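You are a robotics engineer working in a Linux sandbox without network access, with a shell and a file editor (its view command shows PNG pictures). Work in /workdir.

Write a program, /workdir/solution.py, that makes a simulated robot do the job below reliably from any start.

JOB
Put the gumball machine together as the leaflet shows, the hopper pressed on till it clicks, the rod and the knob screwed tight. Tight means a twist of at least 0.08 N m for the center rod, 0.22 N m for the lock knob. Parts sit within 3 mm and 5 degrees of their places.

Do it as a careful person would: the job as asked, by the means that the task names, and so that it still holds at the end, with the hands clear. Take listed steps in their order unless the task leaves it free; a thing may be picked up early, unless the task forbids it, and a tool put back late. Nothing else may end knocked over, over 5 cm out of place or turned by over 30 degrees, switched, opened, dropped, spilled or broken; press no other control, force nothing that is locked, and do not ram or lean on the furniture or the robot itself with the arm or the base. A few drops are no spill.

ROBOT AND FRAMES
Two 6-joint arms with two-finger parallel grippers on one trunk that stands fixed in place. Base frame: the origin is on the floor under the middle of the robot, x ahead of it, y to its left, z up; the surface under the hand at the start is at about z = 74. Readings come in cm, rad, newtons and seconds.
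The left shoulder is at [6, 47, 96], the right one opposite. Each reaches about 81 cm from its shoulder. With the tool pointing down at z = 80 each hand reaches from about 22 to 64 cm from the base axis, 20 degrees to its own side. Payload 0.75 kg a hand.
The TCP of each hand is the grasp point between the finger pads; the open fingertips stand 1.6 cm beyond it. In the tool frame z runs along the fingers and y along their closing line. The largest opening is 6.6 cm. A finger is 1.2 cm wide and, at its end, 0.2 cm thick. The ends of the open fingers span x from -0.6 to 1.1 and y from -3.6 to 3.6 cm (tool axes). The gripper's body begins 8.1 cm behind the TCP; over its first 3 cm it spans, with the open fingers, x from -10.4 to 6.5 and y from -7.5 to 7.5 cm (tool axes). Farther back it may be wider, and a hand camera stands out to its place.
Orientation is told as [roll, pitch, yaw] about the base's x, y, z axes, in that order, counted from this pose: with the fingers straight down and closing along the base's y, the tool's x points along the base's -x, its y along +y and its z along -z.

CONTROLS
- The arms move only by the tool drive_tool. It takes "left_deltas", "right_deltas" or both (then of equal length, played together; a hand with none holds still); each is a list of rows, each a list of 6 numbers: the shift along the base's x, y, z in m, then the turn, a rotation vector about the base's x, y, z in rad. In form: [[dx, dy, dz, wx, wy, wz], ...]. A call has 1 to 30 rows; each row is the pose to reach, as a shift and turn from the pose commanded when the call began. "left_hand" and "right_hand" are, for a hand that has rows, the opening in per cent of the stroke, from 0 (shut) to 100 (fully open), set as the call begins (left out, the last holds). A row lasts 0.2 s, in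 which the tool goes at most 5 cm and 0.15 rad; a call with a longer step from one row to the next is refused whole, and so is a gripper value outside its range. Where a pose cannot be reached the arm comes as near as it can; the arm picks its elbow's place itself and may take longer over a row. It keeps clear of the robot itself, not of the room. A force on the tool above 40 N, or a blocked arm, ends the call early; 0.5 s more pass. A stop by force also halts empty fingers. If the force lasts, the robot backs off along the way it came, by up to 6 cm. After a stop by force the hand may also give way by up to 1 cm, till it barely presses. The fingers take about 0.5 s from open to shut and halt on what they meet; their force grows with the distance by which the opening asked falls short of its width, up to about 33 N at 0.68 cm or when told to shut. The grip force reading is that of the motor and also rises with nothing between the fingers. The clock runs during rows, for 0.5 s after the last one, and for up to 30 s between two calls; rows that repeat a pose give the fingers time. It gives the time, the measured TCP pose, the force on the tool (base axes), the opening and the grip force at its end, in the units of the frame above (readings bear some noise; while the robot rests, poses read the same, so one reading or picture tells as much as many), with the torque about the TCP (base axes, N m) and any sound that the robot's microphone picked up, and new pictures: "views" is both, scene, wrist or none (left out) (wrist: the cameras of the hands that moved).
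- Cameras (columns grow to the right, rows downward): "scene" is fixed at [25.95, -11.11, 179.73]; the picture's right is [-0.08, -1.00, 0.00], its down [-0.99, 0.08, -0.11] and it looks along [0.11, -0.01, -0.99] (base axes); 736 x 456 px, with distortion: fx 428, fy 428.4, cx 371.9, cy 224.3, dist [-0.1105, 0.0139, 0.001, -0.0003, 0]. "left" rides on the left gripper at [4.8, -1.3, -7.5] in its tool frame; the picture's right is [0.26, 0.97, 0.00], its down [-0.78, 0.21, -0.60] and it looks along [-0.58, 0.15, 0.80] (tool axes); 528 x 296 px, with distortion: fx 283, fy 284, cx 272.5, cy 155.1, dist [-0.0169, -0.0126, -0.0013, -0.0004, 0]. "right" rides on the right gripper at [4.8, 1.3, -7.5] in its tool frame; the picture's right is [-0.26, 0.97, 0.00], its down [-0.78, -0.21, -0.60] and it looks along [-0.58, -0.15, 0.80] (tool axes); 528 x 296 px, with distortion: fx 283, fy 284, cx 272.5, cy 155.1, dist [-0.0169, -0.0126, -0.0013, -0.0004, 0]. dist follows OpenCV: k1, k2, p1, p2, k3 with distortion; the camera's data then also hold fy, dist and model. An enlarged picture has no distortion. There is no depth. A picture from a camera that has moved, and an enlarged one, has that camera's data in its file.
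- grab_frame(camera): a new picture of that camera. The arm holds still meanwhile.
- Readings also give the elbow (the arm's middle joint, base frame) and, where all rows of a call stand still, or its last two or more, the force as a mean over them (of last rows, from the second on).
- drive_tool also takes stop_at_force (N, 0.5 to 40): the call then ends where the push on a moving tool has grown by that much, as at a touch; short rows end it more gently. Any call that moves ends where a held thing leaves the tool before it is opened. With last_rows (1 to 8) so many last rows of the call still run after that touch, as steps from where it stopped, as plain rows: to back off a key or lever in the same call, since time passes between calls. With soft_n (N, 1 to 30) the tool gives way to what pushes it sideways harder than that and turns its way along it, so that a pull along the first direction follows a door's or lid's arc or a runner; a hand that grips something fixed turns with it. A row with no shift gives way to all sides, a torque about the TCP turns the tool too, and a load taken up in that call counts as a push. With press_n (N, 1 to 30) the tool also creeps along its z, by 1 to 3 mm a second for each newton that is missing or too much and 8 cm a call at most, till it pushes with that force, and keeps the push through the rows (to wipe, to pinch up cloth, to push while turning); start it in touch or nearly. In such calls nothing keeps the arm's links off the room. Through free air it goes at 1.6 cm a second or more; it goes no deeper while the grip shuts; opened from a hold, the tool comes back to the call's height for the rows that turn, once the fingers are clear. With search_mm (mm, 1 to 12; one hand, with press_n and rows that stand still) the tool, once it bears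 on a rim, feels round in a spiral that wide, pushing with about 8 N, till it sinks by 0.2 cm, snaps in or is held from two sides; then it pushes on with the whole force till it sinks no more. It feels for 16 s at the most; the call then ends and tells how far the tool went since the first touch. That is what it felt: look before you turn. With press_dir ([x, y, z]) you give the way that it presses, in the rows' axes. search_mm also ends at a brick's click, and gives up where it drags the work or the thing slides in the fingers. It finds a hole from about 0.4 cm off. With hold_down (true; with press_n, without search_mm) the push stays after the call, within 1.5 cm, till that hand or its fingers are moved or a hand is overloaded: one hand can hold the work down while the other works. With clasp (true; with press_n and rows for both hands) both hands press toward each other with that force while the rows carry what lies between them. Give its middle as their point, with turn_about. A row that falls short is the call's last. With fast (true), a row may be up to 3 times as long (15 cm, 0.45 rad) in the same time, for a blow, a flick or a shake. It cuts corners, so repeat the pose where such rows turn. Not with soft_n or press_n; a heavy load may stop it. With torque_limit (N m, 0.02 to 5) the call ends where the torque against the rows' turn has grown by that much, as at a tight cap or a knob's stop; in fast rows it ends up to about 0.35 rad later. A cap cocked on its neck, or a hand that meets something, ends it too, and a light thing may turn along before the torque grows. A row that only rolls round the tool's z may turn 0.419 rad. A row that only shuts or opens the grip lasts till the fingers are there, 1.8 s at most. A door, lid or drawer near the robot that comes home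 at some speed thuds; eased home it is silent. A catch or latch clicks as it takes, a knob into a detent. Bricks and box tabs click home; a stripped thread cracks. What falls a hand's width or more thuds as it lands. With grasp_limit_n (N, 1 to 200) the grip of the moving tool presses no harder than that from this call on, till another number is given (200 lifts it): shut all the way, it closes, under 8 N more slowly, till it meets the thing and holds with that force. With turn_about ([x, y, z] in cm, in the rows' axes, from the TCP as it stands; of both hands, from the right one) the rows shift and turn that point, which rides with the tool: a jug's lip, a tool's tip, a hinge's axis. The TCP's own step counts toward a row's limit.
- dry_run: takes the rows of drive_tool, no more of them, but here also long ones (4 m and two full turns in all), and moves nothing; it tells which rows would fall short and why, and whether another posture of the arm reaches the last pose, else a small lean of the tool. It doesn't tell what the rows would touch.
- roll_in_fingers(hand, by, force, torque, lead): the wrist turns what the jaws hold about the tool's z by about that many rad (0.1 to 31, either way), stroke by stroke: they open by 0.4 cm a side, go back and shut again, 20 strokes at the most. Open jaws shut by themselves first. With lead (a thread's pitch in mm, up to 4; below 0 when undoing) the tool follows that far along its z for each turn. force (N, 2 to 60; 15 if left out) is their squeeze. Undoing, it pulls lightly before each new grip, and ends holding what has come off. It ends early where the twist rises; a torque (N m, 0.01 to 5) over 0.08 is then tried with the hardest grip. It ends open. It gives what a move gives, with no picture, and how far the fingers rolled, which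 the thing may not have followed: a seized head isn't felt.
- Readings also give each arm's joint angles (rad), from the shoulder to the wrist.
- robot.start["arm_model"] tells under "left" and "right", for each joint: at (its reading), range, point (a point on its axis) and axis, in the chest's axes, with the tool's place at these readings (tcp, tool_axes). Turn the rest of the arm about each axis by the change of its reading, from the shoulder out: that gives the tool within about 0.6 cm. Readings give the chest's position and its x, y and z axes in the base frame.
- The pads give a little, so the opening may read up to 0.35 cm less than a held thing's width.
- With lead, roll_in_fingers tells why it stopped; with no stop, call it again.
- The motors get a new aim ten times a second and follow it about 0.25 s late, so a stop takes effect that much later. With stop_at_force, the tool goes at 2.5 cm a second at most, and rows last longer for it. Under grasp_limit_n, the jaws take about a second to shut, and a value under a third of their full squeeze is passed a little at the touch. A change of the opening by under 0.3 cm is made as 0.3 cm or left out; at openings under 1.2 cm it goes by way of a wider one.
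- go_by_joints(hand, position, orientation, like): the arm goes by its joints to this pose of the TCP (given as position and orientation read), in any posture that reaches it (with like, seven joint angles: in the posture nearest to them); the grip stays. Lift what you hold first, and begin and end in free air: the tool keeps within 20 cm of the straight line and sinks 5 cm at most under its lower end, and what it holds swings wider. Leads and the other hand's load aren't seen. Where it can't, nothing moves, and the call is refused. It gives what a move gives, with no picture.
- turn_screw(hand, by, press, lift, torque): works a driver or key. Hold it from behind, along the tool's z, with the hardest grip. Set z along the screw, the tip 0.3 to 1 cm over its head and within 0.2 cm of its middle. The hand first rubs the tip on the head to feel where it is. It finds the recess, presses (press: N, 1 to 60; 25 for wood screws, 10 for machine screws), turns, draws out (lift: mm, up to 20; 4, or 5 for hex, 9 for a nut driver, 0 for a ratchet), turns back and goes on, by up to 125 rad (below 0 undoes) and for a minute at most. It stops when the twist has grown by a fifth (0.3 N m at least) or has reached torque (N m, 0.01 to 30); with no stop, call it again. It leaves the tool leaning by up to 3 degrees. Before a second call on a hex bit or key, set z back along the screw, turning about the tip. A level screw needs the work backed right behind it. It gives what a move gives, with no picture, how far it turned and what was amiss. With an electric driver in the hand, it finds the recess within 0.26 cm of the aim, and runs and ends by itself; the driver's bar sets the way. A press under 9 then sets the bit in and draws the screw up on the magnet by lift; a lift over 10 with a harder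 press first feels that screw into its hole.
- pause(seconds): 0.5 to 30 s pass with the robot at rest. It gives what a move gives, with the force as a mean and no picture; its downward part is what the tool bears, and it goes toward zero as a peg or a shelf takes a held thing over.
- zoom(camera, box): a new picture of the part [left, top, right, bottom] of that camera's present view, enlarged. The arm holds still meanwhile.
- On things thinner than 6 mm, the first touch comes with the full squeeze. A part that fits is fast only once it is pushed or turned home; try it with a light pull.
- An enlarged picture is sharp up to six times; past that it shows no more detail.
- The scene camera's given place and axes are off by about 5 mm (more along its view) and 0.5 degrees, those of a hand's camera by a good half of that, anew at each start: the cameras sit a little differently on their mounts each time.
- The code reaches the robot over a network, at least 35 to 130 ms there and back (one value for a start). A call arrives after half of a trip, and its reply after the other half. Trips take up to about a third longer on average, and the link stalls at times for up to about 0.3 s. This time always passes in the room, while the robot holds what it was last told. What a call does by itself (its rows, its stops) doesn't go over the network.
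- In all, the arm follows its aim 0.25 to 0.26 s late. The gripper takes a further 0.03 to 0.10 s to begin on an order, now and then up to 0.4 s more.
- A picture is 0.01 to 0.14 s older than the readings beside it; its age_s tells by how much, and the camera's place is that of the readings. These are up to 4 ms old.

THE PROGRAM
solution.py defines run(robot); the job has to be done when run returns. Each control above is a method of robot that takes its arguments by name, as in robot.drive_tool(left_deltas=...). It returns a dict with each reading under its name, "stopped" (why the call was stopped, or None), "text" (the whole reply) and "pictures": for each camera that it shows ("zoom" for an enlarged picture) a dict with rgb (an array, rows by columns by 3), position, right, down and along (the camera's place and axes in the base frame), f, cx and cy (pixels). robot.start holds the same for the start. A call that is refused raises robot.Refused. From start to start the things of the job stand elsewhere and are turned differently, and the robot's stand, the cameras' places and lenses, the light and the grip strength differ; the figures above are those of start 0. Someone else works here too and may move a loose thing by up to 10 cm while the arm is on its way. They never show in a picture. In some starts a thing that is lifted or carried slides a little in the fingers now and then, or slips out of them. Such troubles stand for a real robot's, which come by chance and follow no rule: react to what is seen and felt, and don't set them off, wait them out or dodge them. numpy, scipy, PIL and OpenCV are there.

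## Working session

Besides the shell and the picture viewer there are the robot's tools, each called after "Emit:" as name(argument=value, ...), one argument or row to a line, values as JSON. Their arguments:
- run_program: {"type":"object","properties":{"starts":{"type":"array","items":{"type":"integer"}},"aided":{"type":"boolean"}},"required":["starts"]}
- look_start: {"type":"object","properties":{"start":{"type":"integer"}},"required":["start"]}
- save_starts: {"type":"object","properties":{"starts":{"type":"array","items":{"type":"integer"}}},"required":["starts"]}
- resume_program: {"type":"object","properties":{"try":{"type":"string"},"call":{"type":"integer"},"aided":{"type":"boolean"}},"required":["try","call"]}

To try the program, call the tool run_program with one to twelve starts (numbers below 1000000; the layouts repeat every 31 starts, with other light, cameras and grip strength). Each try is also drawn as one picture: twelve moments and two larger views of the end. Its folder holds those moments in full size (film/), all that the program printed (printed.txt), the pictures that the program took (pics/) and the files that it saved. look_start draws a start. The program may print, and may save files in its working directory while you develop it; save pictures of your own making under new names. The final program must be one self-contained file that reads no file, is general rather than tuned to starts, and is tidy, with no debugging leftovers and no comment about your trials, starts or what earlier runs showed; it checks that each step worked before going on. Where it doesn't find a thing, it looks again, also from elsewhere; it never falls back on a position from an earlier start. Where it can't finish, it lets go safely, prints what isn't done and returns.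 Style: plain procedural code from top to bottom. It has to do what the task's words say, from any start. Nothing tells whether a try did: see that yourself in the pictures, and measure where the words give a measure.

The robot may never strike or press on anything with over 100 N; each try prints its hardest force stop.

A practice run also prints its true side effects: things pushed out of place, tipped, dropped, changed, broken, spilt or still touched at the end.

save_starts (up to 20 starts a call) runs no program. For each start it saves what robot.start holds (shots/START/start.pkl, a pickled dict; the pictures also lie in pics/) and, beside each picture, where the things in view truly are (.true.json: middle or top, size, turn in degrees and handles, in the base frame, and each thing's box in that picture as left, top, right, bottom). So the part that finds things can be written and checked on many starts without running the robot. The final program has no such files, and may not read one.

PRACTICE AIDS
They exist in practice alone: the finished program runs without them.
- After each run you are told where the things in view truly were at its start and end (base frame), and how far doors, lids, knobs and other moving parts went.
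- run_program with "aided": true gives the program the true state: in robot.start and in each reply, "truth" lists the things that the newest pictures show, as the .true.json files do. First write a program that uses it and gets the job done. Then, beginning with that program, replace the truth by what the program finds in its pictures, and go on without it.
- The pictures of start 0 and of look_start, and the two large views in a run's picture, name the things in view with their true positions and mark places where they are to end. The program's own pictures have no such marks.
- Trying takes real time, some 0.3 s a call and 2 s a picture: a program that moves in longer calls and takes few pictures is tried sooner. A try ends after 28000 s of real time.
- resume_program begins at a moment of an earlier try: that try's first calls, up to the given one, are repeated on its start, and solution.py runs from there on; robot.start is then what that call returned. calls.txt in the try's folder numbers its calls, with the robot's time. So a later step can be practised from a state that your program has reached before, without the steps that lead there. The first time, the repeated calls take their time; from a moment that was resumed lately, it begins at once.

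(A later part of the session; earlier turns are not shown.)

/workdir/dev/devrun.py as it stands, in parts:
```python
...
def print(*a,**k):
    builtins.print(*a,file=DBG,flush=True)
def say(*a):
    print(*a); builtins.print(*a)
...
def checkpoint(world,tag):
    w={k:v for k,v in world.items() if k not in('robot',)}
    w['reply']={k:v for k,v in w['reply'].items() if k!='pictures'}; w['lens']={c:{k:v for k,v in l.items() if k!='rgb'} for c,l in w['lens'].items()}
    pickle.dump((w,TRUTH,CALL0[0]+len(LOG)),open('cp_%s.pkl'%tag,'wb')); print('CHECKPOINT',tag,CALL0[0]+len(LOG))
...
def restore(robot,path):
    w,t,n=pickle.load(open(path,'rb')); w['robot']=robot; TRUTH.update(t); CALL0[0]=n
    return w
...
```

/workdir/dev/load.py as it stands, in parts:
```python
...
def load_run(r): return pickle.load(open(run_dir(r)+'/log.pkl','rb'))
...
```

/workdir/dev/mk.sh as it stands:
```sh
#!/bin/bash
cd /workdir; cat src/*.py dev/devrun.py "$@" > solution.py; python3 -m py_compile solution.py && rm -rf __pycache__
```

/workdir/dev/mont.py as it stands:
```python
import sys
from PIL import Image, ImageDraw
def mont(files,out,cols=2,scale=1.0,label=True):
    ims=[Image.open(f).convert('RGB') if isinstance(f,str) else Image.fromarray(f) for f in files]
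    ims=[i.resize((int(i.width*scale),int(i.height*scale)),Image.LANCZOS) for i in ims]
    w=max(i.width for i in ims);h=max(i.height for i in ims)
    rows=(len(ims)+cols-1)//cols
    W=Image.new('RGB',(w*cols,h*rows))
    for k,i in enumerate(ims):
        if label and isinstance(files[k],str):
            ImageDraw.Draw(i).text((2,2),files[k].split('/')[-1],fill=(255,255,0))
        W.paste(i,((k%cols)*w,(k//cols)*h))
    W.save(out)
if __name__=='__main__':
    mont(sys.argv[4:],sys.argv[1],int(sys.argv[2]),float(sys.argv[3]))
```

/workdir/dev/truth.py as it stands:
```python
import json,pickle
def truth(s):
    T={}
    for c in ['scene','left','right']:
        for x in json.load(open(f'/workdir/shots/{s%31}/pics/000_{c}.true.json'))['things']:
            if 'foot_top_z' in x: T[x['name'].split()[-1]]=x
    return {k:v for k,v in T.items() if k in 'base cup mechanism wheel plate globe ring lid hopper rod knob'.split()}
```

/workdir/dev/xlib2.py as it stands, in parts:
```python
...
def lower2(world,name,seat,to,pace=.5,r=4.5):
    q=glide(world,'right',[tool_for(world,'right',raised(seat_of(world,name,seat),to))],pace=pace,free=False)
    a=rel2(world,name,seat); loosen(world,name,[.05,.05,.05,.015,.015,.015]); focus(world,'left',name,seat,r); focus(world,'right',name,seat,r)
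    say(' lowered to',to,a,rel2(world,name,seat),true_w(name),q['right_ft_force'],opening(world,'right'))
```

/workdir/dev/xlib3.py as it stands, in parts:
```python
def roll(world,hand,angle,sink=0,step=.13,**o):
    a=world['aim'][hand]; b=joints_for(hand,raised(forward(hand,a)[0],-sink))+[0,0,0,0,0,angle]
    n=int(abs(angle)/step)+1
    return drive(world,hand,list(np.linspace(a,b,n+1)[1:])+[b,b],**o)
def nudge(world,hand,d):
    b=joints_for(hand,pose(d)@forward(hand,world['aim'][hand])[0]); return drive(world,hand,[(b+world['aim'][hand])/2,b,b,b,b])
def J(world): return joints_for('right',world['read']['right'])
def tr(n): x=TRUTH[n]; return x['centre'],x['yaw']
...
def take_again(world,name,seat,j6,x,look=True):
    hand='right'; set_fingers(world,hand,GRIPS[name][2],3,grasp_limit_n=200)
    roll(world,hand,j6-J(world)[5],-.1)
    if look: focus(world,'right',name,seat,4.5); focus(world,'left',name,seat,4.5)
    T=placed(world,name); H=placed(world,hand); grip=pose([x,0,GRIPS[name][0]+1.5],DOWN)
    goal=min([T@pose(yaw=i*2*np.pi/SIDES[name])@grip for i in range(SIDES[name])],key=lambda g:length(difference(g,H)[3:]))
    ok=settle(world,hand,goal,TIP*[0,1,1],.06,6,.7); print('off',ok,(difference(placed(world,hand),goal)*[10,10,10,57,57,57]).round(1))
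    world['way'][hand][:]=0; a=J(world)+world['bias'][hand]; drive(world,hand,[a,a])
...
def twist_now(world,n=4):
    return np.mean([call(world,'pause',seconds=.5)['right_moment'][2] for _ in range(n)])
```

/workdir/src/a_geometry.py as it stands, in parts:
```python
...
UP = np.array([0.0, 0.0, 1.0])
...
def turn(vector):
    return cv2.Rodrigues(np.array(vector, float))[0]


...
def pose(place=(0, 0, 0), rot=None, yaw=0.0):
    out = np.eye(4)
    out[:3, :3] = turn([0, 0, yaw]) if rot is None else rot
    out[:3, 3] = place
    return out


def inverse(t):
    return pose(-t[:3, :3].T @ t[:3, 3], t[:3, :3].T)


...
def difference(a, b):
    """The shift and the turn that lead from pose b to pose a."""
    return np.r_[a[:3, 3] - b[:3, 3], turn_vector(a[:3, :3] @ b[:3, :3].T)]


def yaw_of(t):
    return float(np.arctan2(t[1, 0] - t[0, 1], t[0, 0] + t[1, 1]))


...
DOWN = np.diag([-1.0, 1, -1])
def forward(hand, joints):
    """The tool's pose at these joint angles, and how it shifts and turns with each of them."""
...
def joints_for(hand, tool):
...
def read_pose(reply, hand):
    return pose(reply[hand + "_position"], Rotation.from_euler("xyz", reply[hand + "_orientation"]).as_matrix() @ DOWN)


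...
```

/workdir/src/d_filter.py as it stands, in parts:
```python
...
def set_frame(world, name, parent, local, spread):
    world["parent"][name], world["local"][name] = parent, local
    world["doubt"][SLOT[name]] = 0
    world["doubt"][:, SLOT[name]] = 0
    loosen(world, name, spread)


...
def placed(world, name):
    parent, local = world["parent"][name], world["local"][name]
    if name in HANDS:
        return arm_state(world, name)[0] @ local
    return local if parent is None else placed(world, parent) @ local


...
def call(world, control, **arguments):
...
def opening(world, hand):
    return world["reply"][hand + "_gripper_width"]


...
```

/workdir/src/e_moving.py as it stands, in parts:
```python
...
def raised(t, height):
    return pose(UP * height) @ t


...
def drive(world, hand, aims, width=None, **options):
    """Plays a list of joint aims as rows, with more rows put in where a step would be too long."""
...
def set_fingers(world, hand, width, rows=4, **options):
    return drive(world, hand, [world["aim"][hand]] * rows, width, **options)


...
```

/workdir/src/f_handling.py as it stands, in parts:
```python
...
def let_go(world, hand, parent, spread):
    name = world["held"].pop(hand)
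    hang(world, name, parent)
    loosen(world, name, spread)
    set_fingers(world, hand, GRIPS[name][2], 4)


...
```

```bash
cd /workdir; grep -v obs runs/027_start8/dbg.txt | cut -c1-220 | head -22; cat > /tmp/q.py <<'E'
from load import *
L=load_run('027')['log']
for i,(n,kw,r) in list(enumerate(L))[118:136]:
    if 'right_position' in r and n=='drive_tool':
        print(i,len(kw.get('right_deltas',[])),{k:v for k,v in kw.items() if 'deltas' not in k},np.array(r['right_position']),np.degrees(r['right_orientation']).round(1),r.get('right_mean force'),r['right_moment'],r['right_gripper_width'],r['right_gripper_force'],[ (x['yaw'],x['centre']) for x in (r.get('truth') or []) if 'rod' in x['name']][:1])
E
dev/py /tmp/q.py; cat runs/027_start8/printed.txt | tail -5
```

```text
 lowered to 0.7 [-0.2  0.9  8.1  0.1  0.1  0.3] [ 0.2  0.4  7.6 -0.1  0.2  0.3] TRUE [0. 0.] foot 12.9 yaw 179 tilt 0 base [46.8, -16.3] -91.0 [5.1, 3.4, 1.6] 1.28
off False [ 0.9  0.1 -1.3  0.1  0.  -0. ]
   0 0.5 [ 0.9 -0.7 -3.3] F 6.2 W [1.37 1.38 1.37 1.37 1.37 1.37 1.37 1.37 1.37] M 0.029 ([46.8, -16.2, 92.4], 0.0) [46.8, -16.2, 85.0]
off True [ 0.1 -0.4  0.5  0.1 -0.3 -0.2]
   1 1.0 [ 0.8 -0.5 -2.5] F 4.5 W [1.37 1.37 1.37 1.37 1.37 1.37 1.37 1.37 1.37] M 0.028 ([46.8, -16.2, 92.3], 180.0) [46.8, -16.2, 85.0]
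off False [ 0.1 -1.3 -2.1 -0.2  0.3 -0.1]
   2 1.5 [-0.5  0.1 -5.6] F 4.8 W [1.37 1.37 1.37 1.37 1.37 1.37 1.37 1.37 1.37] M 0.038 ([46.8, -16.3, 92.3], 0.0) [46.8, -16.3, 85.0]
off True [-0.2  0.5  0.9  0.1 -0.1 -0. ]
   3 2.0 [ 2.  -1.4 -5.7] F 4.2 W [1.37 1.37 1.37 1.37 1.37 1.37 1.37 1.37 1.37] M 0.023 ([46.8, -16.2, 92.2], -179.0) [46.8, -16.2, 85.0]
off True [-0.3 -0.5  0.8  0.2 -0.1  0.1]
   4 2.5 [-0.1  0.6 -5.6] F 4.1 W [1.37 1.37 1.37 1.37 1.37 1.37 1.37 1.37 1.37] M 0.027 ([46.8, -16.2, 92.2], 2.0) [46.8, -16.2, 85.0]
off False [-0.7  0.9  1.7  0.1 -0.2 -0. ]
   5 3.0 [ 2.8 -1.6 -4.3] F 3.3 W [1.37 1.37 1.37 1.37 1.37 1.37 1.37 1.37 1.37] M 0.029 ([46.8, -16.2, 92.1], -178.0) [46.8, -16.2, 85.0]
off False [ 0.3  0.9  1.6  0.2 -0.2  0. ]
   #132 drive_tool: heard: pop
   6 3.11 [ 2.7 -2.4 -0.3] F 5.4 W [1.54 1.46] M 0.065 ([47.0, -16.0, 92.3], 178.0) [46.9, -16.1, 85.2]
CHECKPOINT d 565
off True [ 0.2 -0.4  0.1  0.7 -0.6 -0. ]
zero 0.00625
3 0.002 -4.4 [-0.43, 0.08, -0.07] 1.42 ([46.9, -16.2, 92.2], 178.0) -91.0
6 0.012 -1.4 [2.15, 1.69, 2.15] 1.31 ([46.9, -16.2, 92.2], -173.0) -91.0
9 0.0 1.4 [-2.32, -1.7, -0.01] 1.31 ([46.8, -16.2, 92.3], -176.0) -91.0
118 22 {} [ 46.73 -16.41  93.47] [  0.7  -3.5 124.7] None [0.04, -0.1, -0.01] 4.57 0.1 [(-178.0, [46.8, -16.2, 92.1])]
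119 1 {} [ 46.79 -16.44  93.49] [  0.7  -3.5 124.7] [-1.85, -1.17, -0.8] [0.0, -0.05, 0.0] 4.57 0.1 [(-178.0, [46.8, -16.2, 92.1])]
122 11 {} [ 46.82 -16.65  93.12] [ -0.4  -3.1 150.4] None [0.05, -0.03, -0.01] 4.57 0.0 [(-178.0, [46.8, -16.2, 92.1])]
123 8 {} [ 47.04 -16.78  92.99] [ -0.2  -2.8 150.4] None [0.0, 0.04, -0.01] 4.57 0.0 [(-178.0, [46.8, -16.2, 92.1])]
124 8 {} [ 47.05 -16.55  93.05] [ -0.3  -3.1 150. ] None [-0.02, 0.08, 0.0] 4.57 0.1 [(-178.0, [46.8, -16.2, 92.1])]
125 8 {} [ 46.84 -16.61  92.69] [  0.   -3.5 150.3] None [0.05, -0.08, -0.02] 4.57 0.0 [(-178.0, [46.8, -16.2, 92.1])]
126 8 {} [ 46.8  -16.64  92.84] [ -0.3  -3.2 150. ] None [-0.02, 0.08, 0.03] 4.57 0.1 [(-178.0, [46.8, -16.2, 92.1])]
127 8 {} [ 46.93 -16.54  93.05] [ -0.4  -3.1 150.3] None [-0.01, 0.12, -0.02] 4.57 0.0 [(-178.0, [46.8, -16.2, 92.1])]
128 2 {} [ 46.94 -16.52  93.  ] [ -0.3  -3.1 150.3] None [-0.07, 0.08, 0.02] 4.57 0.1 [(-178.0, [46.8, -16.2, 92.1])]
129 12 {'grasp_limit_n': 2, 'right_hand': 0.0} [ 46.88 -16.51  93.09] [ -0.1  -3.1 150.2] [-3.1, -2.58, -0.44] [-0.06, 0.03, 0.0] 1.52 1.7 [(-178.0, [46.8, -16.2, 92.1])]
130 5 {} [ 47.05 -16.74  93.09] [  0.9  -3.  130.5] [-3.18, -4.38, -0.79] [-0.08, 0.03, 0.06] 1.54 2.3 [(-178.0, [46.8, -16.2, 92.1])]
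131 5 {} [ 47.15 -16.75  93.06] [  1.7  -2.7 110.3] [1.11, -1.2, 1.88] [-0.1, 0.1, 0.07] 1.46 2.4 [(178.0, [47.0, -16.0, 92.3])]
132 3 {'grasp_limit_n': 200, 'right_hand': 69.69696969696969} [ 47.03 -16.52  93.06] [  1.6  -2.9 110.3] [1.67, 0.51, 0.98] [-0.1, 0.08, 0.06] 4.56 0.0 [(178.0, [46.8, -16.2, 92.2])]
133 3 {'grasp_limit_n': 200, 'right_hand': 69.69696969696969} [ 47.02 -16.52  93.05] [  1.6  -2.9 110.4] [0.74, 0.47, 0.61] [-0.06, 0.1, 0.0] 4.56 0.1 [(178.0, [46.8, -16.2, 92.2])]
134 13 {} [ 46.95 -16.34  92.77] [ 3.2  0.5 35. ] [2.97, 1.78, 0.84] [-0.01, 0.08, 0.07] 4.56 0.1 [(178.0, [46.8, -16.2, 92.2])]
 lowered to 0.7 [-0.2  0.9  8.1  0.1  0.1  0.3] [ 0.2  0.4  7.6 -0.1  0.2  0.3] TRUE [0. 0.] foot 12.9 yaw 179 tilt 0 base [46.8, -16.3] -91.0 [5.1, 3.4, 1.6] 1.28
zero 0.00625
```

```bash
cd /workdir; cat > /tmp/q.py <<'E'
from load import *
L=load_run('027')['log']
for i,(n,kw,r) in list(enumerate(L))[66:120]:
    if 'right_position' in r and n=='drive_tool':
        print(i,len(kw.get('right_deltas',[])),[v for k,v in kw.items() if 'deltas' not in k][-1:],r['clock'],np.array(r['right_position']),np.degrees(np.array(r['right_joint angles'])[[0,1,3,4,5,6]]).round(1),r.get('right_mean force'),r['right_gripper_width'])
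E
dev/py /tmp/q.py
```

```text
66 8 [] 786.3 [ 46.86 -16.53  93.06] [  35.5   33.9   64.9    3.    82.2 -113.2] None 4.57
67 8 [] 788.5 [ 46.99 -16.65  93.06] [  35.4   34.    64.7    3.    82.4 -113.7] None 4.57
68 8 [] 790.6 [ 46.88 -16.52  93.07] [  35.5   34.    64.6    3.    82.5 -113.1] None 4.57
69 8 [] 792.8 [ 46.82 -16.61  93.07] [  35.6   33.8   65.     2.9   82.5 -113.5] None 4.57
70 8 [] 795.0 [ 46.86 -16.59  93.11] [  35.5   33.8   64.9    3.    82.3 -113.5] None 4.57
71 2 [] 796.0 [ 46.79 -16.55  93.16] [  35.6   33.8   64.8    2.9   82.6 -113.3] None 4.57
72 12 [0.0] 801.1 [ 46.73 -16.55  93.25] [  35.6   33.8   64.6    3.    82.9 -113.3] [-2.02, -1.67, 0.26] 1.37
73 5 [] 802.7 [ 46.76 -16.53  93.06] [ 35.5  33.8  65.    3.1  82.3 -93.8] [1.04, 0.99, 2.03] 1.37
74 5 [] 804.3 [ 46.79 -16.52  92.94] [ 35.5  33.8  65.3   3.3  82.  -73.8] [2.77, 1.68, 3.59] 1.37
75 5 [] 805.9 [ 46.82 -16.52  92.88] [ 35.4  33.7  65.5   3.4  81.7 -54.1] [3.16, 1.78, 3.07] 1.37
76 5 [] 807.4 [ 46.85 -16.53  92.87] [ 35.4  33.7  65.5   3.4  81.6 -33.9] [2.59, 2.27, 1.21] 1.37
77 5 [] 809.0 [ 46.94 -16.5   92.77] [ 35.4  33.7  65.8   3.3  81.  -13.8] [2.61, 1.6, 3.06] 1.37
78 5 [] 810.6 [ 46.95 -16.54  92.73] [35.5 33.5 66.2  3.1 80.6  6.1] [3.77, 1.78, 2.38] 1.37
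79 5 [] 812.1 [ 46.97 -16.61  92.72] [35.5 33.5 66.3  2.8 80.5 26.3] [3.38, 1.81, 0.75] 1.37
80 5 [] 813.7 [ 46.96 -16.66  92.7 ] [35.5 33.3 66.7  2.8 80.2 46.3] [3.75, 0.87, 1.57] 1.37
81 5 [] 815.3 [ 46.93 -16.69  92.68] [35.5 33.2 66.7  2.6 80.3 66.3] [2.21, -0.25, 0.01] 1.37
82 3 [69.69696969696969] 816.7 [ 46.88 -16.64  92.7 ] [35.6 33.2 66.7  2.7 80.3 66.8] [0.46, -0.02, -0.85] 4.57
83 22 [] 821.6 [ 46.79 -16.55  93.45] [ 35.5  33.2  65.3   3.2  82.1 -89.8] None 4.57
84 2 [] 822.6 [ 46.84 -16.59  93.45] [ 35.5  33.2  65.3   3.   82.1 -90. ] [-1.55, -1.32, -0.26] 4.57
85 10 [] 825.2 [ 46.86 -16.71  92.98] [  35.3   33.7   65.3    3.2   82.1 -114.1] None 4.57
86 2 [] 826.1 [ 46.83 -16.76  93.12] [  35.3   33.7   65.1    3.2   82.5 -114.1] None 4.57
87 12 [0.0] 831.3 [ 46.88 -16.69  93.16] [  35.3   33.8   64.9    3.2   82.4 -114.1] [-0.84, -0.4, 0.27] 1.37
88 5 [] 832.9 [ 46.88 -16.68  93.09] [ 35.3  33.8  65.1   3.2  82.3 -94.2] [0.85, -0.21, 2.91] 1.37
89 5 [] 834.5 [ 46.86 -16.68  93.04] [ 35.3  33.8  65.2   3.3  82.2 -74.4] [-1.45, -1.53, 2.2] 1.37
90 5 [] 836.0 [ 46.84 -16.68  93.04] [ 35.2  33.8  65.2   3.5  82.2 -54.7] [-3.39, -2.36, -0.05] 1.37
91 5 [] 837.6 [ 46.85 -16.61  92.8 ] [ 35.2  33.7  65.7   3.7  81.5 -34.5] [1.58, 0.89, 1.89] 1.37
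92 5 [] 839.2 [ 46.85 -16.61  92.71] [ 35.3  33.7  65.9   3.6  81.2 -14.5] [1.43, 0.41, 0.75] 1.37
93 5 [] 840.8 [ 46.86 -16.61  92.69] [35.3 33.7 66.   3.4 81.1  5.8] [1.37, 1.15, 1.06] 1.37
94 5 [] 842.3 [ 46.88 -16.6   92.6 ] [35.4 33.6 66.3  3.2 80.7 25.9] [2.65, 0.93, 2.33] 1.37
95 5 [] 843.9 [ 46.88 -16.61  92.61] [35.5 33.6 66.3  3.  80.7 46. ] [-2.06, -1.4, -0.18] 1.37
96 5 [] 845.5 [ 46.87 -16.63  92.6 ] [35.5 33.6 66.3  2.8 80.7 65.7] [1.29, 0.24, 0.12] 1.37
97 3 [69.69696969696969] 846.9 [ 46.87 -16.61  92.62] [35.5 33.5 66.3  2.9 80.7 66. ] [1.43, 0.74, 0.04] 4.57
98 22 [] 851.8 [ 46.84 -16.46  93.33] [ 35.4  33.5  65.    3.5  82.2 -90. ] None 4.57
99 1 [] 852.6 [ 46.85 -16.46  93.34] [ 35.4  33.5  65.    3.5  82.2 -90. ] [-2.64, -1.55, -0.33] 4.57
100 11 [] 855.4 [ 46.94 -16.71  92.93] [  35.4   34.    65.     2.8   82.3 -114.3] None 4.57
101 8 [] 857.5 [ 46.95 -16.49  92.78] [  35.4   34.6   64.2    3.3   82.7 -114.5] None 4.57
102 8 [] 859.7 [ 46.79 -16.65  92.25] [  35.3   34.6   65.3    3.5   82.  -114.5] None 4.57
103 8 [] 861.9 [ 46.91 -16.7   92.64] [  35.2   34.4   64.9    3.3   82.4 -114.6] None 4.57
104 8 [] 864.0 [ 46.83 -16.71  93.04] [  35.3   33.8   65.1    3.2   82.3 -114.5] None 4.57
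105 8 [] 866.2 [ 46.82 -16.57  93.02] [  35.5   33.8   65.2    3.1   82.1 -114.4] None 4.57
106 2 [] 867.2 [ 46.77 -16.55  93.02] [  35.5   33.8   65.2    3.2   82.2 -114.3] None 4.57
107 12 [0.0] 872.4 [ 46.71 -16.53  93.24] [  35.6   33.7   64.8    3.2   82.7 -114.3] [-1.34, -1.51, 0.49] 1.37
108 5 [] 873.9 [ 46.74 -16.5   93.19] [ 35.5  33.7  64.9   3.3  82.5 -94.6] [-1.6, -1.24, 2.43] 1.37
109 5 [] 875.5 [ 46.78 -16.48  93.19] [ 35.5  33.7  64.9   3.4  82.4 -74.9] [-0.23, -0.42, 1.32] 1.37
110 5 [] 877.1 [ 46.83 -16.45  93.06] [ 35.4  33.7  65.2   3.6  81.8 -54.9] [0.3, 0.57, 0.18] 1.37
111 5 [] 878.7 [ 46.88 -16.46  92.99] [ 35.4  33.7  65.4   3.5  81.6 -34.7] [2.26, 2.02, 1.97] 1.37
112 5 [] 880.2 [ 46.95 -16.47  92.95] [ 35.3  33.7  65.5   3.5  81.3 -15. ] [1.94, 1.37, 2.0] 1.37
113 5 [] 881.8 [ 46.98 -16.51  92.89] [35.4 33.6 65.7  3.3 81.   5.1] [2.2, 1.05, 1.03] 1.37
114 5 [] 883.4 [ 47.01 -16.58  92.84] [35.4 33.5 66.   3.1 80.6 25.2] [3.24, 0.49, 2.76] 1.37
115 5 [] 884.9 [ 47.02 -16.64  92.84] [35.4 33.4 66.1  2.9 80.6 45.3] [1.95, -0.61, 2.57] 1.37
116 5 [] 886.5 [ 46.99 -16.69  92.81] [35.4 33.4 66.2  2.8 80.7 65.3] [0.2, -2.36, -0.27] 1.37
117 3 [69.69696969696969] 887.9 [ 46.95 -16.61  92.84] [35.5 33.4 66.2  2.8 80.7 65.4] [1.45, 0.53, -0.03] 4.57
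118 22 [] 892.9 [ 46.73 -16.41  93.47] [ 35.5  33.4  65.    3.5  82.3 -89.7] None 4.57
119 1 [] 893.6 [ 46.79 -16.44  93.49] [ 35.5  33.4  65.    3.5  82.3 -89.8] [-1.85, -1.17, -0.8] 4.57
```

```bash
cd /workdir; for r in 020 021 022 023 024; do for d in runs/${r}_*; do echo "== $d"; cat $d/printed.txt | cut -c1-330 | tail -9; done; done
```

```text
== runs/020_start8
 lowered to 0.6 [-0.1  1.   8.1  0.2 -0.   0. ] [ 0.2  0.3  7.7 -0.1  0.3  0.1] TRUE [0. 0.] foot 12.9 yaw 179 tilt 0 base [46.8, -16.3] -91.0 [4.8, 3.2, 2.2] 1.28
0 right_gripper_force: 0.0 | right_joint angles: [0.623, 0.559, 0.0, 1.21, 0.04, 1.353, 0.119] | right_elbow: [23.0, -34.79, 118.31] | chest position: [-0.0, -0.01, 96.01] | chest axes: [[1.0, 0.0, 0.0], [0.0, 1.0, 0.0], [0.0, 0.0, 1.0]] | fingers rolled: 6.283 | strokes: 4 None [46.79, -16.72, 92.45] [0.042, -0.016, 0.496] [0.6
1  None [46.88, -16.58, 91.1] [0.042, -0.022, 0.52] [-1.9, -2.0, -0.2] [-0.01, 0.03, 0.0] 4.22 723.8 TRUE [0. 0.] foot 12.7 yaw -178 tilt 0 base [46.8, -16.3] -91.0
2  it has come off its thread and is still held [46.64, -16.66, 90.16] [0.018, -0.042, 1.04] [1.6, 0.1, 1.6] [0.01, 0.19, 0.02] 1.34 763.3 TRUE [-0.2  0.1] foot 12.8 yaw -86 tilt 1 base [46.8, -16.3] -92.0
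3  None [46.5, -16.63, 90.25] [-0.018, 0.04, -2.086] [0.1, -0.2, -0.7] [-0.03, 0.05, -0.02] 2.23 782.1 TRUE [0. 0.] foot 12.7 yaw -87 tilt 0 base [46.8, -16.3] -92.0
4  None [46.51, -16.68, 90.37] [-0.016, 0.04, -2.079] [0.2, -0.2, 0.3] [-0.02, 0.1, 0.02] 2.23 808.6 TRUE [0. 0.] foot 12.6 yaw -85 tilt 0 base [46.8, -16.3] -92.0
== runs/021_start8
 lowered to 0.6 [-0.1  1.   8.1  0.2 -0.   0. ] [ 0.2  0.4  7.5 -0.1  0.3  0.2] TRUE [0. 0.] foot 12.9 yaw 179 tilt 0 base [46.8, -16.3] -91.0 [4.8, 3.2, 2.2] 1.28
0 None [  1.3   3.   -5.2  -3.1   6.6 144.6] [-4.2, -5.3, -8.3] [0.25, 0.07, 0.02] 1.3 TRUE [0.  0.1] foot 12.9 yaw 36 tilt 0 base [46.8, -16.3] -91.0
1 None [  1.2  -1.2   2.3  -2.9  -2.2 301.3] [-2.8, -2.4, 0.6] [0.04, 0.07, 0.01] 1.34 TRUE [ 0.  -0.2] foot 13.0 yaw 95 tilt 2 base [46.8, -16.2] -91.0
2 None [  1.4  -0.8   2.   -2.9  -2.  302. ] [-2.7, -1.3, 1.0] [0.04, 0.05, 0.02] 1.33 TRUE [ 0.2 -0.2] foot 12.8 yaw 155 tilt 2 base [46.8, -16.2] -91.0
3 None [  1.1  -1.3   2.4  -2.5  -2.3 300.1] [-2.9, -0.5, 0.7] [0.07, -0.03, 0.06] 1.33 TRUE [ 0.5 -0.2] foot 12.8 yaw -146 tilt 2 base [46.8, -16.2] -91.0
4 None [  1.2  -1.    2.   -2.6  -2.  300.9] [-0.5, -0.4, 0.5] [0.01, 0.08, 0.01] 1.33 TRUE [ 0.6 -0.1] foot 12.6 yaw -86 tilt 1 base [46.8, -16.2] -91.0
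5 None [  1.   -0.9   1.9  -2.6  -1.9 301.7] [-3.2, -1.8, 0.2] [0.01, -0.01, 0.05] 1.34 TRUE [ 0.6 -0.1] foot 12.5 yaw -26 tilt 0 base [46.8, -16.2] -91.0
6 None [  1.1  -1.3   2.6  -2.6  -2.6 302.9] [-3.3, -0.8, 0.1] [0.1, -0.06, 0.01] 1.33 TRUE [ 0.6 -0.1] foot 12.5 yaw 34 tilt 1 base [46.8, -16.2] -91.0
7 stopped in row 8 (right hand): the torque grew by the amount asked; the commanded pose is now the measured one [  0.9  -4.1   7.4  -2.6  -8.3 208.6] [-0.6, -0.9, -0.2] [-0.16, 0.09, -0.1] 1.34 TRUE [ 0.6 -0.1] foot 12.4 yaw -173 tilt 1 base [46.9, -16.2] -91.0
== runs/022_start8
moved [[0.0, 0.5, -0.2, -0.1, 0.6], [0.1, 0.9, -0.7, -0.7, 0.8], [0.0, 0.9, -0.6, -0.4, 0.8], [0.0, 0.9, 0.3, -0.1, 0.0]] bias [ 0.3 -0.5 -0.3 -0.2 -0.4  0.4]
right hand would fall short: row 2 (row 2: the arm is stretched; short by 82.3 cm and 0.087 rad; no clear posture reaches the last pose from here)
stopped in row 1 (right hand): the force on the tool changed by as much as was asked; the commanded pose now lies on the row's line, as far along as the tool got [ 0.04 -0.03  0.11 -0.   -0.   -0.01]
after [ 0.01  0.   -0.02  0.    0.    0.  ]
stop+bias [[-0.1, 0.0, -0.5, 0.2, 0.5], [0.2, 0.2, -1.3, -0.3, 1.1], [0.0, 0.4, -1.1, 0.0, 0.9], [0.0, 0.4, 0.2, 0.1, -0.4]] bias [ 0.3 -0.5 -0.3 -0.2 -0.4  0.4]
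stopped in row 1 (right hand): the force on the tool changed by as much as was asked; the commanded pose now lies on the row's line, as far along as the tool got
stop [[-0.6, 0.6, -1.9, 1.8, 2.4], [0.0, 2.3, -4.8, -0.1, 5.5], [-0.6, 2.3, -2.6, 1.7, 2.7], [-0.1, 1.0, 0.4, 0.1, -0.4]] bias [ 0.3 -0.5 -0.3 -0.2 -0.4  0.4]
[45.96, -16.18, 96.35] [-0.024, 0.047, 0.203]
go [[0.0, -0.1, -0.6, 0.1, 0.2], [0.1, -0.2, -0.5, 0.0, 0.3], [0.1, -0.3, -0.2, 0.0, 0.1], [0.1, -0.4, -0.7, 0.2, 0.6]] bias [ 0.3 -0.5 -0.3 -0.2 -0.4  0.4]
== runs/023_start8
 lowered to 0.6 [-0.1  0.9  8.1  0.2 -0.   0.2] [ 0.2  0.4  7.5 -0.1  0.3  0.2] TRUE [0. 0.] foot 12.9 yaw 179 tilt 0 base [46.8, -16.3] -91.0 [4.8, 3.2, 2.1] 1.28
0 None [  0.3  -0.1   0.2  -0.9   0.6 143.4] [-1.5, -2.8, -4.3] [-0.02, 0.13, 0.02] 1.3 TRUE [0. 0.] foot 12.9 yaw 35 tilt 0 base [46.8, -16.3] -91.0
1 None [  0.2  -0.4   1.   -0.5  -1.1 300.3] [-1.3, -0.6, 0.3] [0.11, -0.12, 0.02] 1.33 TRUE [ 0.1 -0.1] foot 12.8 yaw 96 tilt 0 base [46.8, -16.3] -91.0
2 None [  0.2  -0.7   1.3  -0.4  -1.3 300.4] [2.7, 3.1, 1.9] [-0.1, 0.14, 0.02] 1.33 TRUE [ 0.1 -0.1] foot 12.8 yaw 156 tilt 0 base [46.8, -16.3] -91.0
3 None [  0.3  -0.5   1.2  -0.6  -1.4 300.4] [-2.4, -0.3, 0.4] [0.08, -0.08, 0.03] 1.33 TRUE [0.2 0. ] foot 12.6 yaw -144 tilt 0 base [46.8, -16.3] -91.0
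4 None [  0.2  -0.6   0.9  -0.4  -0.9 300.4] [-3.0, -1.5, -0.1] [0.06, -0.08, 0.02] 1.32 TRUE [ 0.2 -0.1] foot 12.7 yaw -84 tilt 1 base [46.8, -16.3] -91.0
5 None [  0.1  -0.6   1.5  -0.2  -1.7 300.1] [0.1, -0.4, 0.6] [0.04, 0.06, 0.04] 1.33 TRUE [ 0.3 -0.1] foot 12.5 yaw -24 tilt 0 base [46.8, -16.3] -91.0
6 None [  0.2  -0.5   0.9  -0.4  -1.1 301. ] [-3.0, -1.4, -0.3] [0.01, -0.04, 0.06] 1.33 TRUE [ 0.3 -0.1] foot 12.4 yaw 35 tilt 1 base [46.8, -16.3] -91.0
7 stopped in row 8 (right hand): the torque grew by the amount asked; the commanded pose is now the measured one [ -0.   -0.9   1.8   0.1  -2.1 206.9] [0.4, 0.5, 0.2] [0.01, -0.01, -0.13] 1.33 TRUE [ 0.4 -0.1] foot 12.3 yaw -172 tilt 0 base [46.8, -16.2] -91.0
== runs/024_start0
== runs/024_start26
== runs/024_start8
```

```bash
cd /workdir; cat > /tmp/q.py <<'E'
from load import *
w,_,_=pickle.load(open('dev/cp_c.pkl','rb'))
L=load_run('027')['log']
T=forward('right',w['aim']['right'])[0]; X=[];Y=[];Q=[]
for i,(n,kw,r) in enumerate(L):
    if n=='drive_tool' and 'right_deltas' in kw:
        d=np.array(kw['right_deltas'][-1]); T=pose(T[:3,3]+100*d[:3],turn(d[3:])@T[:3,:3])
    if 'right_position' in r and r.get('right_mean force') is not None:
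        R=read_pose(r,'right'); q=joints_for('right',R); a=joints_for('right',T); Jm=forward('right',q)[1]
        tau=Jm.T@np.r_[np.array(r['right_mean force'])*.01,r['right_moment']]
        X.append(a-q);Y.append(tau);Q.append(q)
X,Y,Q=np.array(X),np.array(Y),np.array(Q); print(len(X))
for j in range(6):
    A=np.c_[X[:,j],np.ones(len(X)),np.cos(Q[:,5]),np.sin(Q[:,5])]; c=np.linalg.lstsq(A,Y[:,j],rcond=None)[0]
    print(j,c,'res',np.std(A@c-Y[:,j]).round(3),'std tau',Y[:,j].std().round(3),'range',Y[:,j].min().round(2),Y[:,j].max().round(2),'x std deg',np.degrees(X[:,j].std()).round(2))
E
dev/py /tmp/q.py
```

```text
210
0 [-78.38  -0.25   0.44  -0.47] res 0.203 std tau 0.288 range -1.0 0.41 x std deg 0.08
1 [13.46 -0.06 -0.52  0.12] res 0.601 std tau 0.626 range -2.11 0.62 x std deg 0.41
2 [-37.35  -0.17  -0.98  -0.21] res 0.7 std tau 0.746 range -1.9 1.56 x std deg 0.54
3 [-26.15  -0.1   -0.05   0.08] res 0.089 std tau 0.139 range -0.45 0.16 x std deg 0.33
4 [-13.07   0.08  -0.22   0.28] res 0.364 std tau 0.384 range -0.87 1.14 x std deg 0.6
5 [-2.62 -0.01  0.02 -0.02] res 0.024 std tau 0.025 range -0.08 0.08 x std deg 0.23
```

```bash
cd /workdir; cat > /tmp/q.py <<'E'
from load import *
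from scipy.optimize import least_squares
w,_,_=pickle.load(open('dev/cp_c.pkl','rb'))
L=load_run('027')['log']
T=forward('right',w['aim']['right'])[0]; TS=[];Y=[];Q=[]
for i,(n,kw,r) in enumerate(L):
    if n=='drive_tool' and 'right_deltas' in kw:
        d=np.array(kw['right_deltas'][-1]); T=pose(T[:3,3]+100*d[:3],turn(d[3:])@T[:3,:3])
    if 'right_position' in r and r.get('right_mean force') is not None:
        R=read_pose(r,'right'); q=joints_for('right',R); Jm=forward('right',q)[1]
        tau=Jm.T@np.r_[np.array(r['right_mean force'])*.01,r['right_moment']]
        TS.append(T);Y.append(tau);Q.append(q)
Y,Q=np.array(Y),np.array(Q)
def res(p,verbose=False):
    X=np.array([joints_for('right',T@pose(rot=turn([p[0],p[1],0]))) for T in TS])-Q; out=[]
    for j in range(5):
        A=np.c_[X[:,j],np.ones(len(X))]; c=np.linalg.lstsq(A,Y[:,j],rcond=None)[0]; out.append((A@c-Y[:,j])/Y[:,j].std())
        if verbose: print(j,c,(A@c-Y[:,j]).std().round(3),Y[:,j].std().round(3))
    return np.concatenate(out)
for p0 in ([.01,0],[-.01,0],[0,.01],[0,-.01]):
    s=least_squares(res,p0); print(np.degrees(s.x),s.cost)
res(s.x,True)
E
dev/py /tmp/q.py
```

```text
[3.11 3.17] 434.2179131737091
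[3.1  3.17] 434.2179130532442
[3.1  3.17] 434.2179131804628
[-0.34 -0.4 ] 440.21070603997026
0 [-133.47   -0.06] 0.244 0.288
1 [16.83 -0.32] 0.62 0.626
2 [-41.51  -0.61] 0.728 0.746
3 [-39.04  -0.01] 0.103 0.139
4 [-4.55 -0.01] 0.384 0.384
```

```bash
cd /workdir; cat > dev/x10.py <<'E'
def sync(world,hand):
    T=forward(hand,world['aim'][hand])[0]
    r=call(world,'go_by_joints',hand=hand,position=T[:3,3].tolist(),orientation=Rotation.from_matrix(T[:3,:3]@DOWN).as_euler('xyz').tolist())
    return r
def main(robot):
    world=restore(robot,'/workdir/dev/cp_c.pkl'); name='rod'; seat=world['seat']; hand='right'
    lower2(world,name,seat,.7)
    let_go(world,hand,'hopper',[.03,.03,.03,.01,.01,.02])
    p=world['read'][hand]; t=world['reply']['clock']; r=sync(world,hand); say('sync',(difference(world['read'][hand],p)*[10,10,10,57,57,57]).round(1),r['clock']-t)
    for k in range(3):
        take_again(world,name,seat,-1.05,.15,k==0)
        p0=world['read'][hand]; set_fingers(world,hand,0,6,grasp_limit_n=12); say('shut',(difference(world['read'][hand],p0)*10).round(1)[:3],world['reply']['right_mean force'],opening(world,hand))
        for i in range(3):
            r=roll(world,hand,.7,.01); say('  ',(difference(world['read'][hand],p0)*10).round(1)[:3],r['right_mean force'],r['right_moment'],opening(world,hand),'pop' in r['text'])
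        T=world['local'][name]; y=yaw_of(inverse(placed(world,world['parent'][name]))@placed(world,hand)@pose(rot=DOWN))
        set_frame(world,name,world['parent'][name],pose(T[:3,3]-UP*.033,yaw=y),[.02,.02,.04,.003,.003,.05])
    set_fingers(world,hand,0,4,grasp_limit_n=200)
    checkpoint(world,'e')
    r=nudge(world,hand,[0,0,-1.0]); say('down',r['right_mean force'],tr(name))
    p0=world['read'][hand]
    for k in range(10):
        r=nudge(world,hand,[-.06,.08,0]); say(k+1,(difference(world['read'][hand],p0)*10).round(1)[:3],r['right_mean force'],r['right_moment'],tr(name),'pop' in r['text'])
        if 'pop' in r['text']: break
E
dev/mk.sh dev/xlib.py dev/xlib2.py dev/xlib3.py dev/x10.py
```

```text
(no output)
```

Emit:
resume_program(
  try="019_start8",
  call=432,
  aided=true,
)

```text
start 8: the program ran to its end; ended at 773 s after 58 calls; force stops 0; side effects: gum rod is still touched; picture: runs/028_start8/film.png
truly, at the start (base frame, cm): machine base middle [46.7, -16.3, 78.5], turned -91.0 degrees; coin cup middle [35.6, -6.9, 75.9], turned -178.0 degrees; coin mechanism middle [29.0, 11.3, 76.2], turned -101.0 degrees; candy wheel middle [63.8, -5.4, 75.2], turned -75.0 degrees; brush plate middle [53.9, 8.7, 74.8], turned 17.0 degrees; globe middle [56.4, -44.5, 78.8], turned 139.0 degrees; sealing ring middle [32.3, -23.5, 74.6], turned -44.0 degrees; machine lid middle [39.2, -41.7, 75.5], turned 56.0 degrees; hopper middle [41.8, 9.2, 76.5], turned 164.0 degrees; center rod middle [58.3, -27.5, 79.9], turned 90.0 degrees; lock knob middle [60.7, -13.8, 75.0], turned -14.0 degrees
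truly, at the end (base frame, cm): machine base middle [46.8, -16.2, 78.5], turned -91.0 degrees; coin mechanism middle [41.7, -16.2, 80.7], turned -91.0 degrees; candy wheel middle [46.9, -16.3, 84.9], turned -91.0 degrees; brush plate middle [46.6, -16.4, 85.3], turned -92.0 degrees; globe middle [56.4, -44.5, 78.8], turned 139.0 degrees; sealing ring middle [32.3, -23.5, 74.6], turned -44.0 degrees; machine lid middle [39.2, -41.7, 75.5], turned 56.0 degrees; hopper middle [46.8, -16.2, 85.0], turned 89.0 degrees; center rod middle [46.8, -16.2, 92.3], turned 178.0 degrees; lock knob middle [60.7, -13.8, 75.0], turned -14.0 degrees; gumball machine leaflet middle [80.5, -12.8, 87.3], turned -88.0 degrees; price flag middle [68.8, 39.0, 78.8], turned -90.0 degrees; green tray middle [51.6, 44.5, 75.4], turned -90.0 degrees
 lowered to 0.7 [-0.2  0.9  8.1  0.1  0.1  0.3] [ 0.2  0.4  7.6 -0.1  0.2  0.3] TRUE [0. 0.] foot 12.9 yaw 179 tilt 0 base [46.8, -16.3] -91.0 [5.1, 3.4, 1.6] 1.28
sync [ 1.5  0.7  1.2  0.1 -0.4  0.1] 0.7000000000000455
shut [-1.3  0.   0.3] [-0.7, -0.31, -0.14] 1.34
   [-0.2 -0.4  0.4] [-0.95, -1.4, 0.06] [-0.02, 0.08, -0.01] 1.34 False
   [ 0.4 -1.1  0.3] [-0.1, -1.61, 0.83] [0.1, 0.06, 0.02] 1.34 False
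   [ 0.4 -2.1  0. ] [-3.7, -3.52, 0.6] [0.03, -0.03, 0.01] 1.34 False
shut [0.5 0.5 0.5] [0.72, 0.23, -0.33] 1.34
   [1.1 0.3 0.5] [0.31, -0.98, -2.58] [0.0, -0.03, 0.02] 1.34 False
   [ 1.9 -0.4  0.2] [1.73, -0.94, 0.14] [0.01, 0.03, 0.01] 1.34 False
   [ 1.7 -1.7  0.2] [-0.6, -2.44, 0.14] [0.03, -0.04, 0.04] 1.34 False
shut [1.2 0.4 1.4] [1.45, 0.78, 0.43] 1.34
   [1.2 0.4 1.4] [-0.77, -0.59, 0.29] [0.04, -0.08, 0.04] 1.34 False
   [1.2 0.4 1.3] [-0.73, -0.83, -0.19] [0.03, -0.11, -0.02] 1.34 False
   [1.1 0.4 1.2] [-1.42, -1.38, -0.63] [-0.09, -0.01, -0.01] 1.34 False
down [0.5, -0.85, 10.93] ([46.8, -16.2, 92.3], 178.0)
1 [0. 0. 0.] [-0.74, -1.45, 10.12] [-0.18, 0.14, 0.0] ([46.8, -16.2, 92.3], 178.0) False
2 [-0.1  0.   0. ] [0.98, -1.36, 10.24] [-0.23, 0.19, -0.02] ([46.8, -16.2, 92.3], 178.0) False
3 [-0.1  0.   0. ] [1.53, -1.34, 10.24] [-0.24, 0.19, -0.02] ([46.8, -16.2, 92.3], 178.0) False
4 [-0.1  0.1  0.1] [-0.64, -3.53, 7.13] [-0.16, 0.17, 0.0] ([46.8, -16.2, 92.3], 178.0) False
5 [-0.1  0.1  0. ] [1.56, -2.62, 11.08] [-0.18, 0.24, 0.04] ([46.8, -16.2, 92.3], 178.0) False
6 [-0.2  0.1  0.1] [-0.71, -4.46, 6.95] [-0.08, 0.18, 0.01] ([46.8, -16.2, 92.3], 178.0) False
7 [-0.2  0.1  0.1] [1.07, -3.61, 7.6] [-0.09, 0.18, 0.05] ([46.8, -16.2, 92.3], 178.0) False
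8 [-0.3  0.2  0.1] [0.18, -4.69, 6.42] [-0.08, 0.16, -0.02] ([46.8, -16.2, 92.3], 178.0) False
9 [-0.3  0.2  0.1] [0.31, -5.05, 6.15] [-0.11, 0.16, -0.01] ([46.8, -16.2, 92.3], 178.0) False
10 [-0.3  0.2  0.1] [0.64, -5.24, 6.11] [-0.09, 0.18, -0.03] ([46.8, -16.2, 92.3], 178.0) False
```

```bash
cd /workdir; grep CHECK runs/028_start8/dbg.txt; cp runs/028_start8/cp_e.pkl dev/; cat >> dev/xlib3.py <<'E'
def sync(world,hand):
    T=forward(hand,world['aim'][hand])[0]
    return call(world,'go_by_joints',hand=hand,position=T[:3,3].tolist(),orientation=Rotation.from_matrix(T[:3,:3]@DOWN).as_euler('xyz').tolist())
E
cat > dev/x11.py <<'E'
def main(robot):
    world=restore(robot,'/workdir/dev/cp_e.pkl'); name='rod'; seat=world['seat']; hand='right'
    r=nudge(world,hand,[0,0,-1.0]); say('down',r['right_mean force'],tr(name))
    p0=world['read'][hand]
    for k in range(20):
        r=nudge(world,hand,[.08,.06,0]); say(k+1,(difference(world['read'][hand],p0)*[10,10,10,57,57,57]).round(1),r['right_mean force'],r['right_moment'][:2],tr(name)[0],'pop' in r['text'])
        if 'pop' in r['text']: break
E
dev/mk.sh dev/xlib.py dev/xlib2.py dev/xlib3.py dev/x11.py
```

```text
CHECKPOINT e 479
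```

Emit:
resume_program(
  try="028_start8",
  call=479,
  aided=true,
)

```text
start 8: the program ran to its end; ended at 764 s after 5 calls; force stops 0; side effects: gum rod is still touched; picture: runs/029_start8/film.png
truly, at the start (base frame, cm): machine base middle [46.7, -16.3, 78.5], turned -91.0 degrees; coin cup middle [35.6, -6.9, 75.9], turned -178.0 degrees; coin mechanism middle [29.0, 11.3, 76.2], turned -101.0 degrees; candy wheel middle [63.8, -5.4, 75.2], turned -75.0 degrees; brush plate middle [53.9, 8.7, 74.8], turned 17.0 degrees; globe middle [56.4, -44.5, 78.8], turned 139.0 degrees; sealing ring middle [32.3, -23.5, 74.6], turned -44.0 degrees; machine lid middle [39.2, -41.7, 75.5], turned 56.0 degrees; hopper middle [41.8, 9.2, 76.5], turned 164.0 degrees; center rod middle [58.3, -27.5, 79.9], turned 90.0 degrees; lock knob middle [60.7, -13.8, 75.0], turned -14.0 degrees
truly, at the end (base frame, cm): machine base middle [46.8, -16.2, 78.5], turned -91.0 degrees; coin mechanism middle [41.7, -16.2, 80.7], turned -91.0 degrees; candy wheel middle [46.9, -16.3, 84.8], turned -91.0 degrees; brush plate middle [46.7, -16.3, 85.3], turned -92.0 degrees; globe middle [56.4, -44.5, 78.8], turned 139.0 degrees; sealing ring middle [32.3, -23.5, 74.6], turned -44.0 degrees; machine lid middle [39.2, -41.7, 75.5], turned 56.0 degrees; hopper middle [46.9, -16.2, 85.0], turned 89.0 degrees; center rod middle [46.9, -16.2, 92.3], turned 178.0 degrees; lock knob middle [60.7, -13.8, 75.0], turned -14.0 degrees; gumball machine leaflet middle [80.5, -12.8, 87.3], turned -88.0 degrees; price flag middle [68.8, 39.0, 78.8], turned -90.0 degrees; green tray middle [51.6, 44.5, 75.4], turned -90.0 degrees
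down [0.47, -0.74, 10.81] ([46.8, -16.2, 92.3], 178.0)
1 [ 0.   0.1  0.   0.1 -0.1 -0. ] [-2.15, -2.37, 8.13] [-0.19, 0.14] [46.8, -16.2, 92.3] False
2 [ 0.   0.1  0.1  0.1 -0.1 -0. ] [-3.17, -3.18, 5.98] [-0.14, 0.12] [46.8, -16.2, 92.3] False
3 [0.1 0.2 0.1 0.  0.  0. ] [-8.45, -6.38, 2.31] [-0.05, -0.1] [46.8, -16.2, 92.3] False
4 [ 1.1  0.6 -0.2 -0.   0.2 -0.1] [-7.45, -6.43, 2.42] [-0.1, 0.09] [46.9, -16.2, 92.3] True
```

```bash
cd /workdir; cat > dev/x11.py <<'E'
def main(robot):
    world=restore(robot,'/workdir/dev/cp_e.pkl'); name='rod'; seat=world['seat']; hand='right'
    r=nudge(world,hand,[0,0,-2.5]); say('down',r['right_mean force'],tr(name))
    p0=world['read'][hand]
    for k in range(20):
        r=nudge(world,hand,[.04,.03,-.1]); say(k+1,(difference(world['read'][hand],p0)*[10,10,10,57,57,57]).round(1)[:3],r['right_mean force'],r['right_moment'][:2],'pop' in r['text'],r['stopped'])
        if 'pop' in r['text'] or r['stopped']: break
E
dev/mk.sh dev/xlib.py dev/xlib2.py dev/xlib3.py dev/x11.py
```

```text
(no output)
```

Emit:
resume_program(
  try="028_start8",
  call=479,
  aided=true,
)

```text
start 8: the program ran to its end; ended at 765 s after 6 calls; force stops 0; side effects: gum rod is still touched; picture: runs/030_start8/film.png
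truly, at the start (base frame, cm): machine base middle [46.7, -16.3, 78.5], turned -91.0 degrees; coin cup middle [35.6, -6.9, 75.9], turned -178.0 degrees; coin mechanism middle [29.0, 11.3, 76.2], turned -101.0 degrees; candy wheel middle [63.8, -5.4, 75.2], turned -75.0 degrees; brush plate middle [53.9, 8.7, 74.8], turned 17.0 degrees; globe middle [56.4, -44.5, 78.8], turned 139.0 degrees; sealing ring middle [32.3, -23.5, 74.6], turned -44.0 degrees; machine lid middle [39.2, -41.7, 75.5], turned 56.0 degrees; hopper middle [41.8, 9.2, 76.5], turned 164.0 degrees; center rod middle [58.3, -27.5, 79.9], turned 90.0 degrees; lock knob middle [60.7, -13.8, 75.0], turned -14.0 degrees
truly, at the end (base frame, cm): machine base middle [46.8, -16.2, 78.5], turned -91.0 degrees; coin mechanism middle [41.7, -16.2, 80.7], turned -91.0 degrees; candy wheel middle [46.9, -16.2, 84.8], turned -91.0 degrees; brush plate middle [46.7, -16.3, 85.3], turned -92.0 degrees; globe middle [56.4, -44.5, 78.8], turned 139.0 degrees; sealing ring middle [32.3, -23.5, 74.6], turned -44.0 degrees; machine lid middle [39.2, -41.7, 75.5], turned 56.0 degrees; hopper middle [46.9, -16.2, 85.0], turned 89.0 degrees; center rod middle [46.9, -16.2, 92.3], turned 178.0 degrees; lock knob middle [60.7, -13.8, 75.0], turned -14.0 degrees; gumball machine leaflet middle [80.5, -12.8, 87.3], turned -88.0 degrees; price flag middle [68.8, 39.0, 78.8], turned -90.0 degrees; green tray middle [51.6, 44.5, 75.4], turned -90.0 degrees
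down [-4.6, -4.97, 19.64] ([46.8, -16.2, 92.3], 178.0)
1 [ 0.1  0.  -0.1] [-5.97, -5.02, 19.82] [-0.35, 0.27] False None
2 [ 0.1  0.  -0.2] [-5.52, -4.71, 19.62] [-0.37, 0.29] False None
3 [ 0.2  0.1 -0.2] [-8.62, -7.01, 19.17] [-0.36, 0.25] False None
4 [ 0.3  0.2 -0.2] [-10.47, -8.53, 18.49] [-0.34, 0.25] False None
5 [ 1.1  0.6 -1.5] [-9.93, -8.06, 18.42] [-0.35, 0.29] True None
```

```bash
cd /workdir; cat > dev/x12.py <<'E'
def rows_roll(world,hand,angle,lead_rows=0,step=.13,tail=2,sink=0,**o):
    a=world['aim'][hand]; b=joints_for(hand,raised(forward(hand,a)[0],-sink))+[0,0,0,0,0,angle]
    n=int(abs(angle)/step)+1
    return drive(world,hand,[a]*lead_rows+list(np.linspace(a,b,n+1)[1:])+[b]*tail,**o)
def main(robot):
    world=restore(robot,'/workdir/dev/cp_e.pkl'); name='rod'; seat=world['seat']; hand='right'
    take_again(world,name,seat,-.52,.15,True); say('J6',J(world)[5])
    rad=np.r_[np.cos(J(world)[0]),np.sin(J(world)[0]),0]; tan=np.cross(UP,rad); p0=world['read'][hand]; total=0
    for k in range(34):
        set_fingers(world,hand,0,3,grasp_limit_n=12); w=opening(world,hand); F=[]; M=[]; Lg=[]
        for i in range(3):
            r=rows_roll(world,hand,np.pi/9,sink=.1/18); F.append(r['right_mean force']); M.append(r['right_moment'][2]); Lg.append(np.degrees(world['aim'][hand][5]-J(world)[5])); total+=20
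            if Lg[-1]>Lg[0]+.8 or M[-1]>.09: break
        d=difference(world['read'][hand],p0)[:3]*10; F=np.mean(F,0)
        print(k,total,'d',np.array([d@rad,d@tan,d[2]]).round(1),'F',np.array([F@rad,F@tan,F[2]]).round(1),'M',M,'lag',np.array(Lg),w,opening(world,hand),tr(name))
        if k==26: checkpoint(world,'f')
        if i<2 or M[-1]>.09: break
        rows_roll(world,hand,-np.pi/3,2,width=2.6)
    for k in range(30):
        r=rows_roll(world,hand,np.radians(3),grasp_limit_n=200,width=0); m=twist_now(world); print(k*3+3,round(m,3),np.degrees(world['aim'][hand][5]-J(world)[5]).round(2),r['right_mean force'],opening(world,hand),tr(name),TRUTH['base']['yaw'])
E
dev/mk.sh dev/xlib.py dev/xlib2.py dev/xlib3.py dev/x12.py
```

```text
(no output)
```

Emit:
resume_program(
  try="028_start8",
  call=479,
  aided=true,
)

```text
start 8: the program ran to its end; ended at 1231 s after 305 calls; force stops 0; side effects: gum rod is still touched; picture: runs/031_start8/film.png
truly, at the start (base frame, cm): machine base middle [46.7, -16.3, 78.5], turned -91.0 degrees; coin cup middle [35.6, -6.9, 75.9], turned -178.0 degrees; coin mechanism middle [29.0, 11.3, 76.2], turned -101.0 degrees; candy wheel middle [63.8, -5.4, 75.2], turned -75.0 degrees; brush plate middle [53.9, 8.7, 74.8], turned 17.0 degrees; globe middle [56.4, -44.5, 78.8], turned 139.0 degrees; sealing ring middle [32.3, -23.5, 74.6], turned -44.0 degrees; machine lid middle [39.2, -41.7, 75.5], turned 56.0 degrees; hopper middle [41.8, 9.2, 76.5], turned 164.0 degrees; center rod middle [58.3, -27.5, 79.9], turned 90.0 degrees; lock knob middle [60.7, -13.8, 75.0], turned -14.0 degrees
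truly, at the end (base frame, cm): machine base middle [46.8, -16.2, 78.5], turned -92.0 degrees; coin mechanism middle [41.6, -16.1, 80.7], turned -92.0 degrees; candy wheel middle [46.8, -16.2, 84.9], turned -91.0 degrees; brush plate middle [46.6, -16.3, 85.3], turned -92.0 degrees; globe middle [56.4, -44.5, 78.8], turned 139.0 degrees; sealing ring middle [32.3, -23.5, 74.6], turned -44.0 degrees; machine lid middle [39.2, -41.7, 75.5], turned 56.0 degrees; hopper middle [46.8, -16.2, 85.0], turned 88.0 degrees; center rod middle [46.8, -16.2, 91.8], turned 178.0 degrees; lock knob middle [60.7, -13.8, 75.0], turned -14.0 degrees; gumball machine leaflet middle [80.5, -12.8, 87.3], turned -88.0 degrees; price flag middle [68.8, 39.0, 78.8], turned -90.0 degrees; green tray middle [51.6, 44.5, 75.4], turned -90.0 degrees
J6 -0.8999005108298902
```

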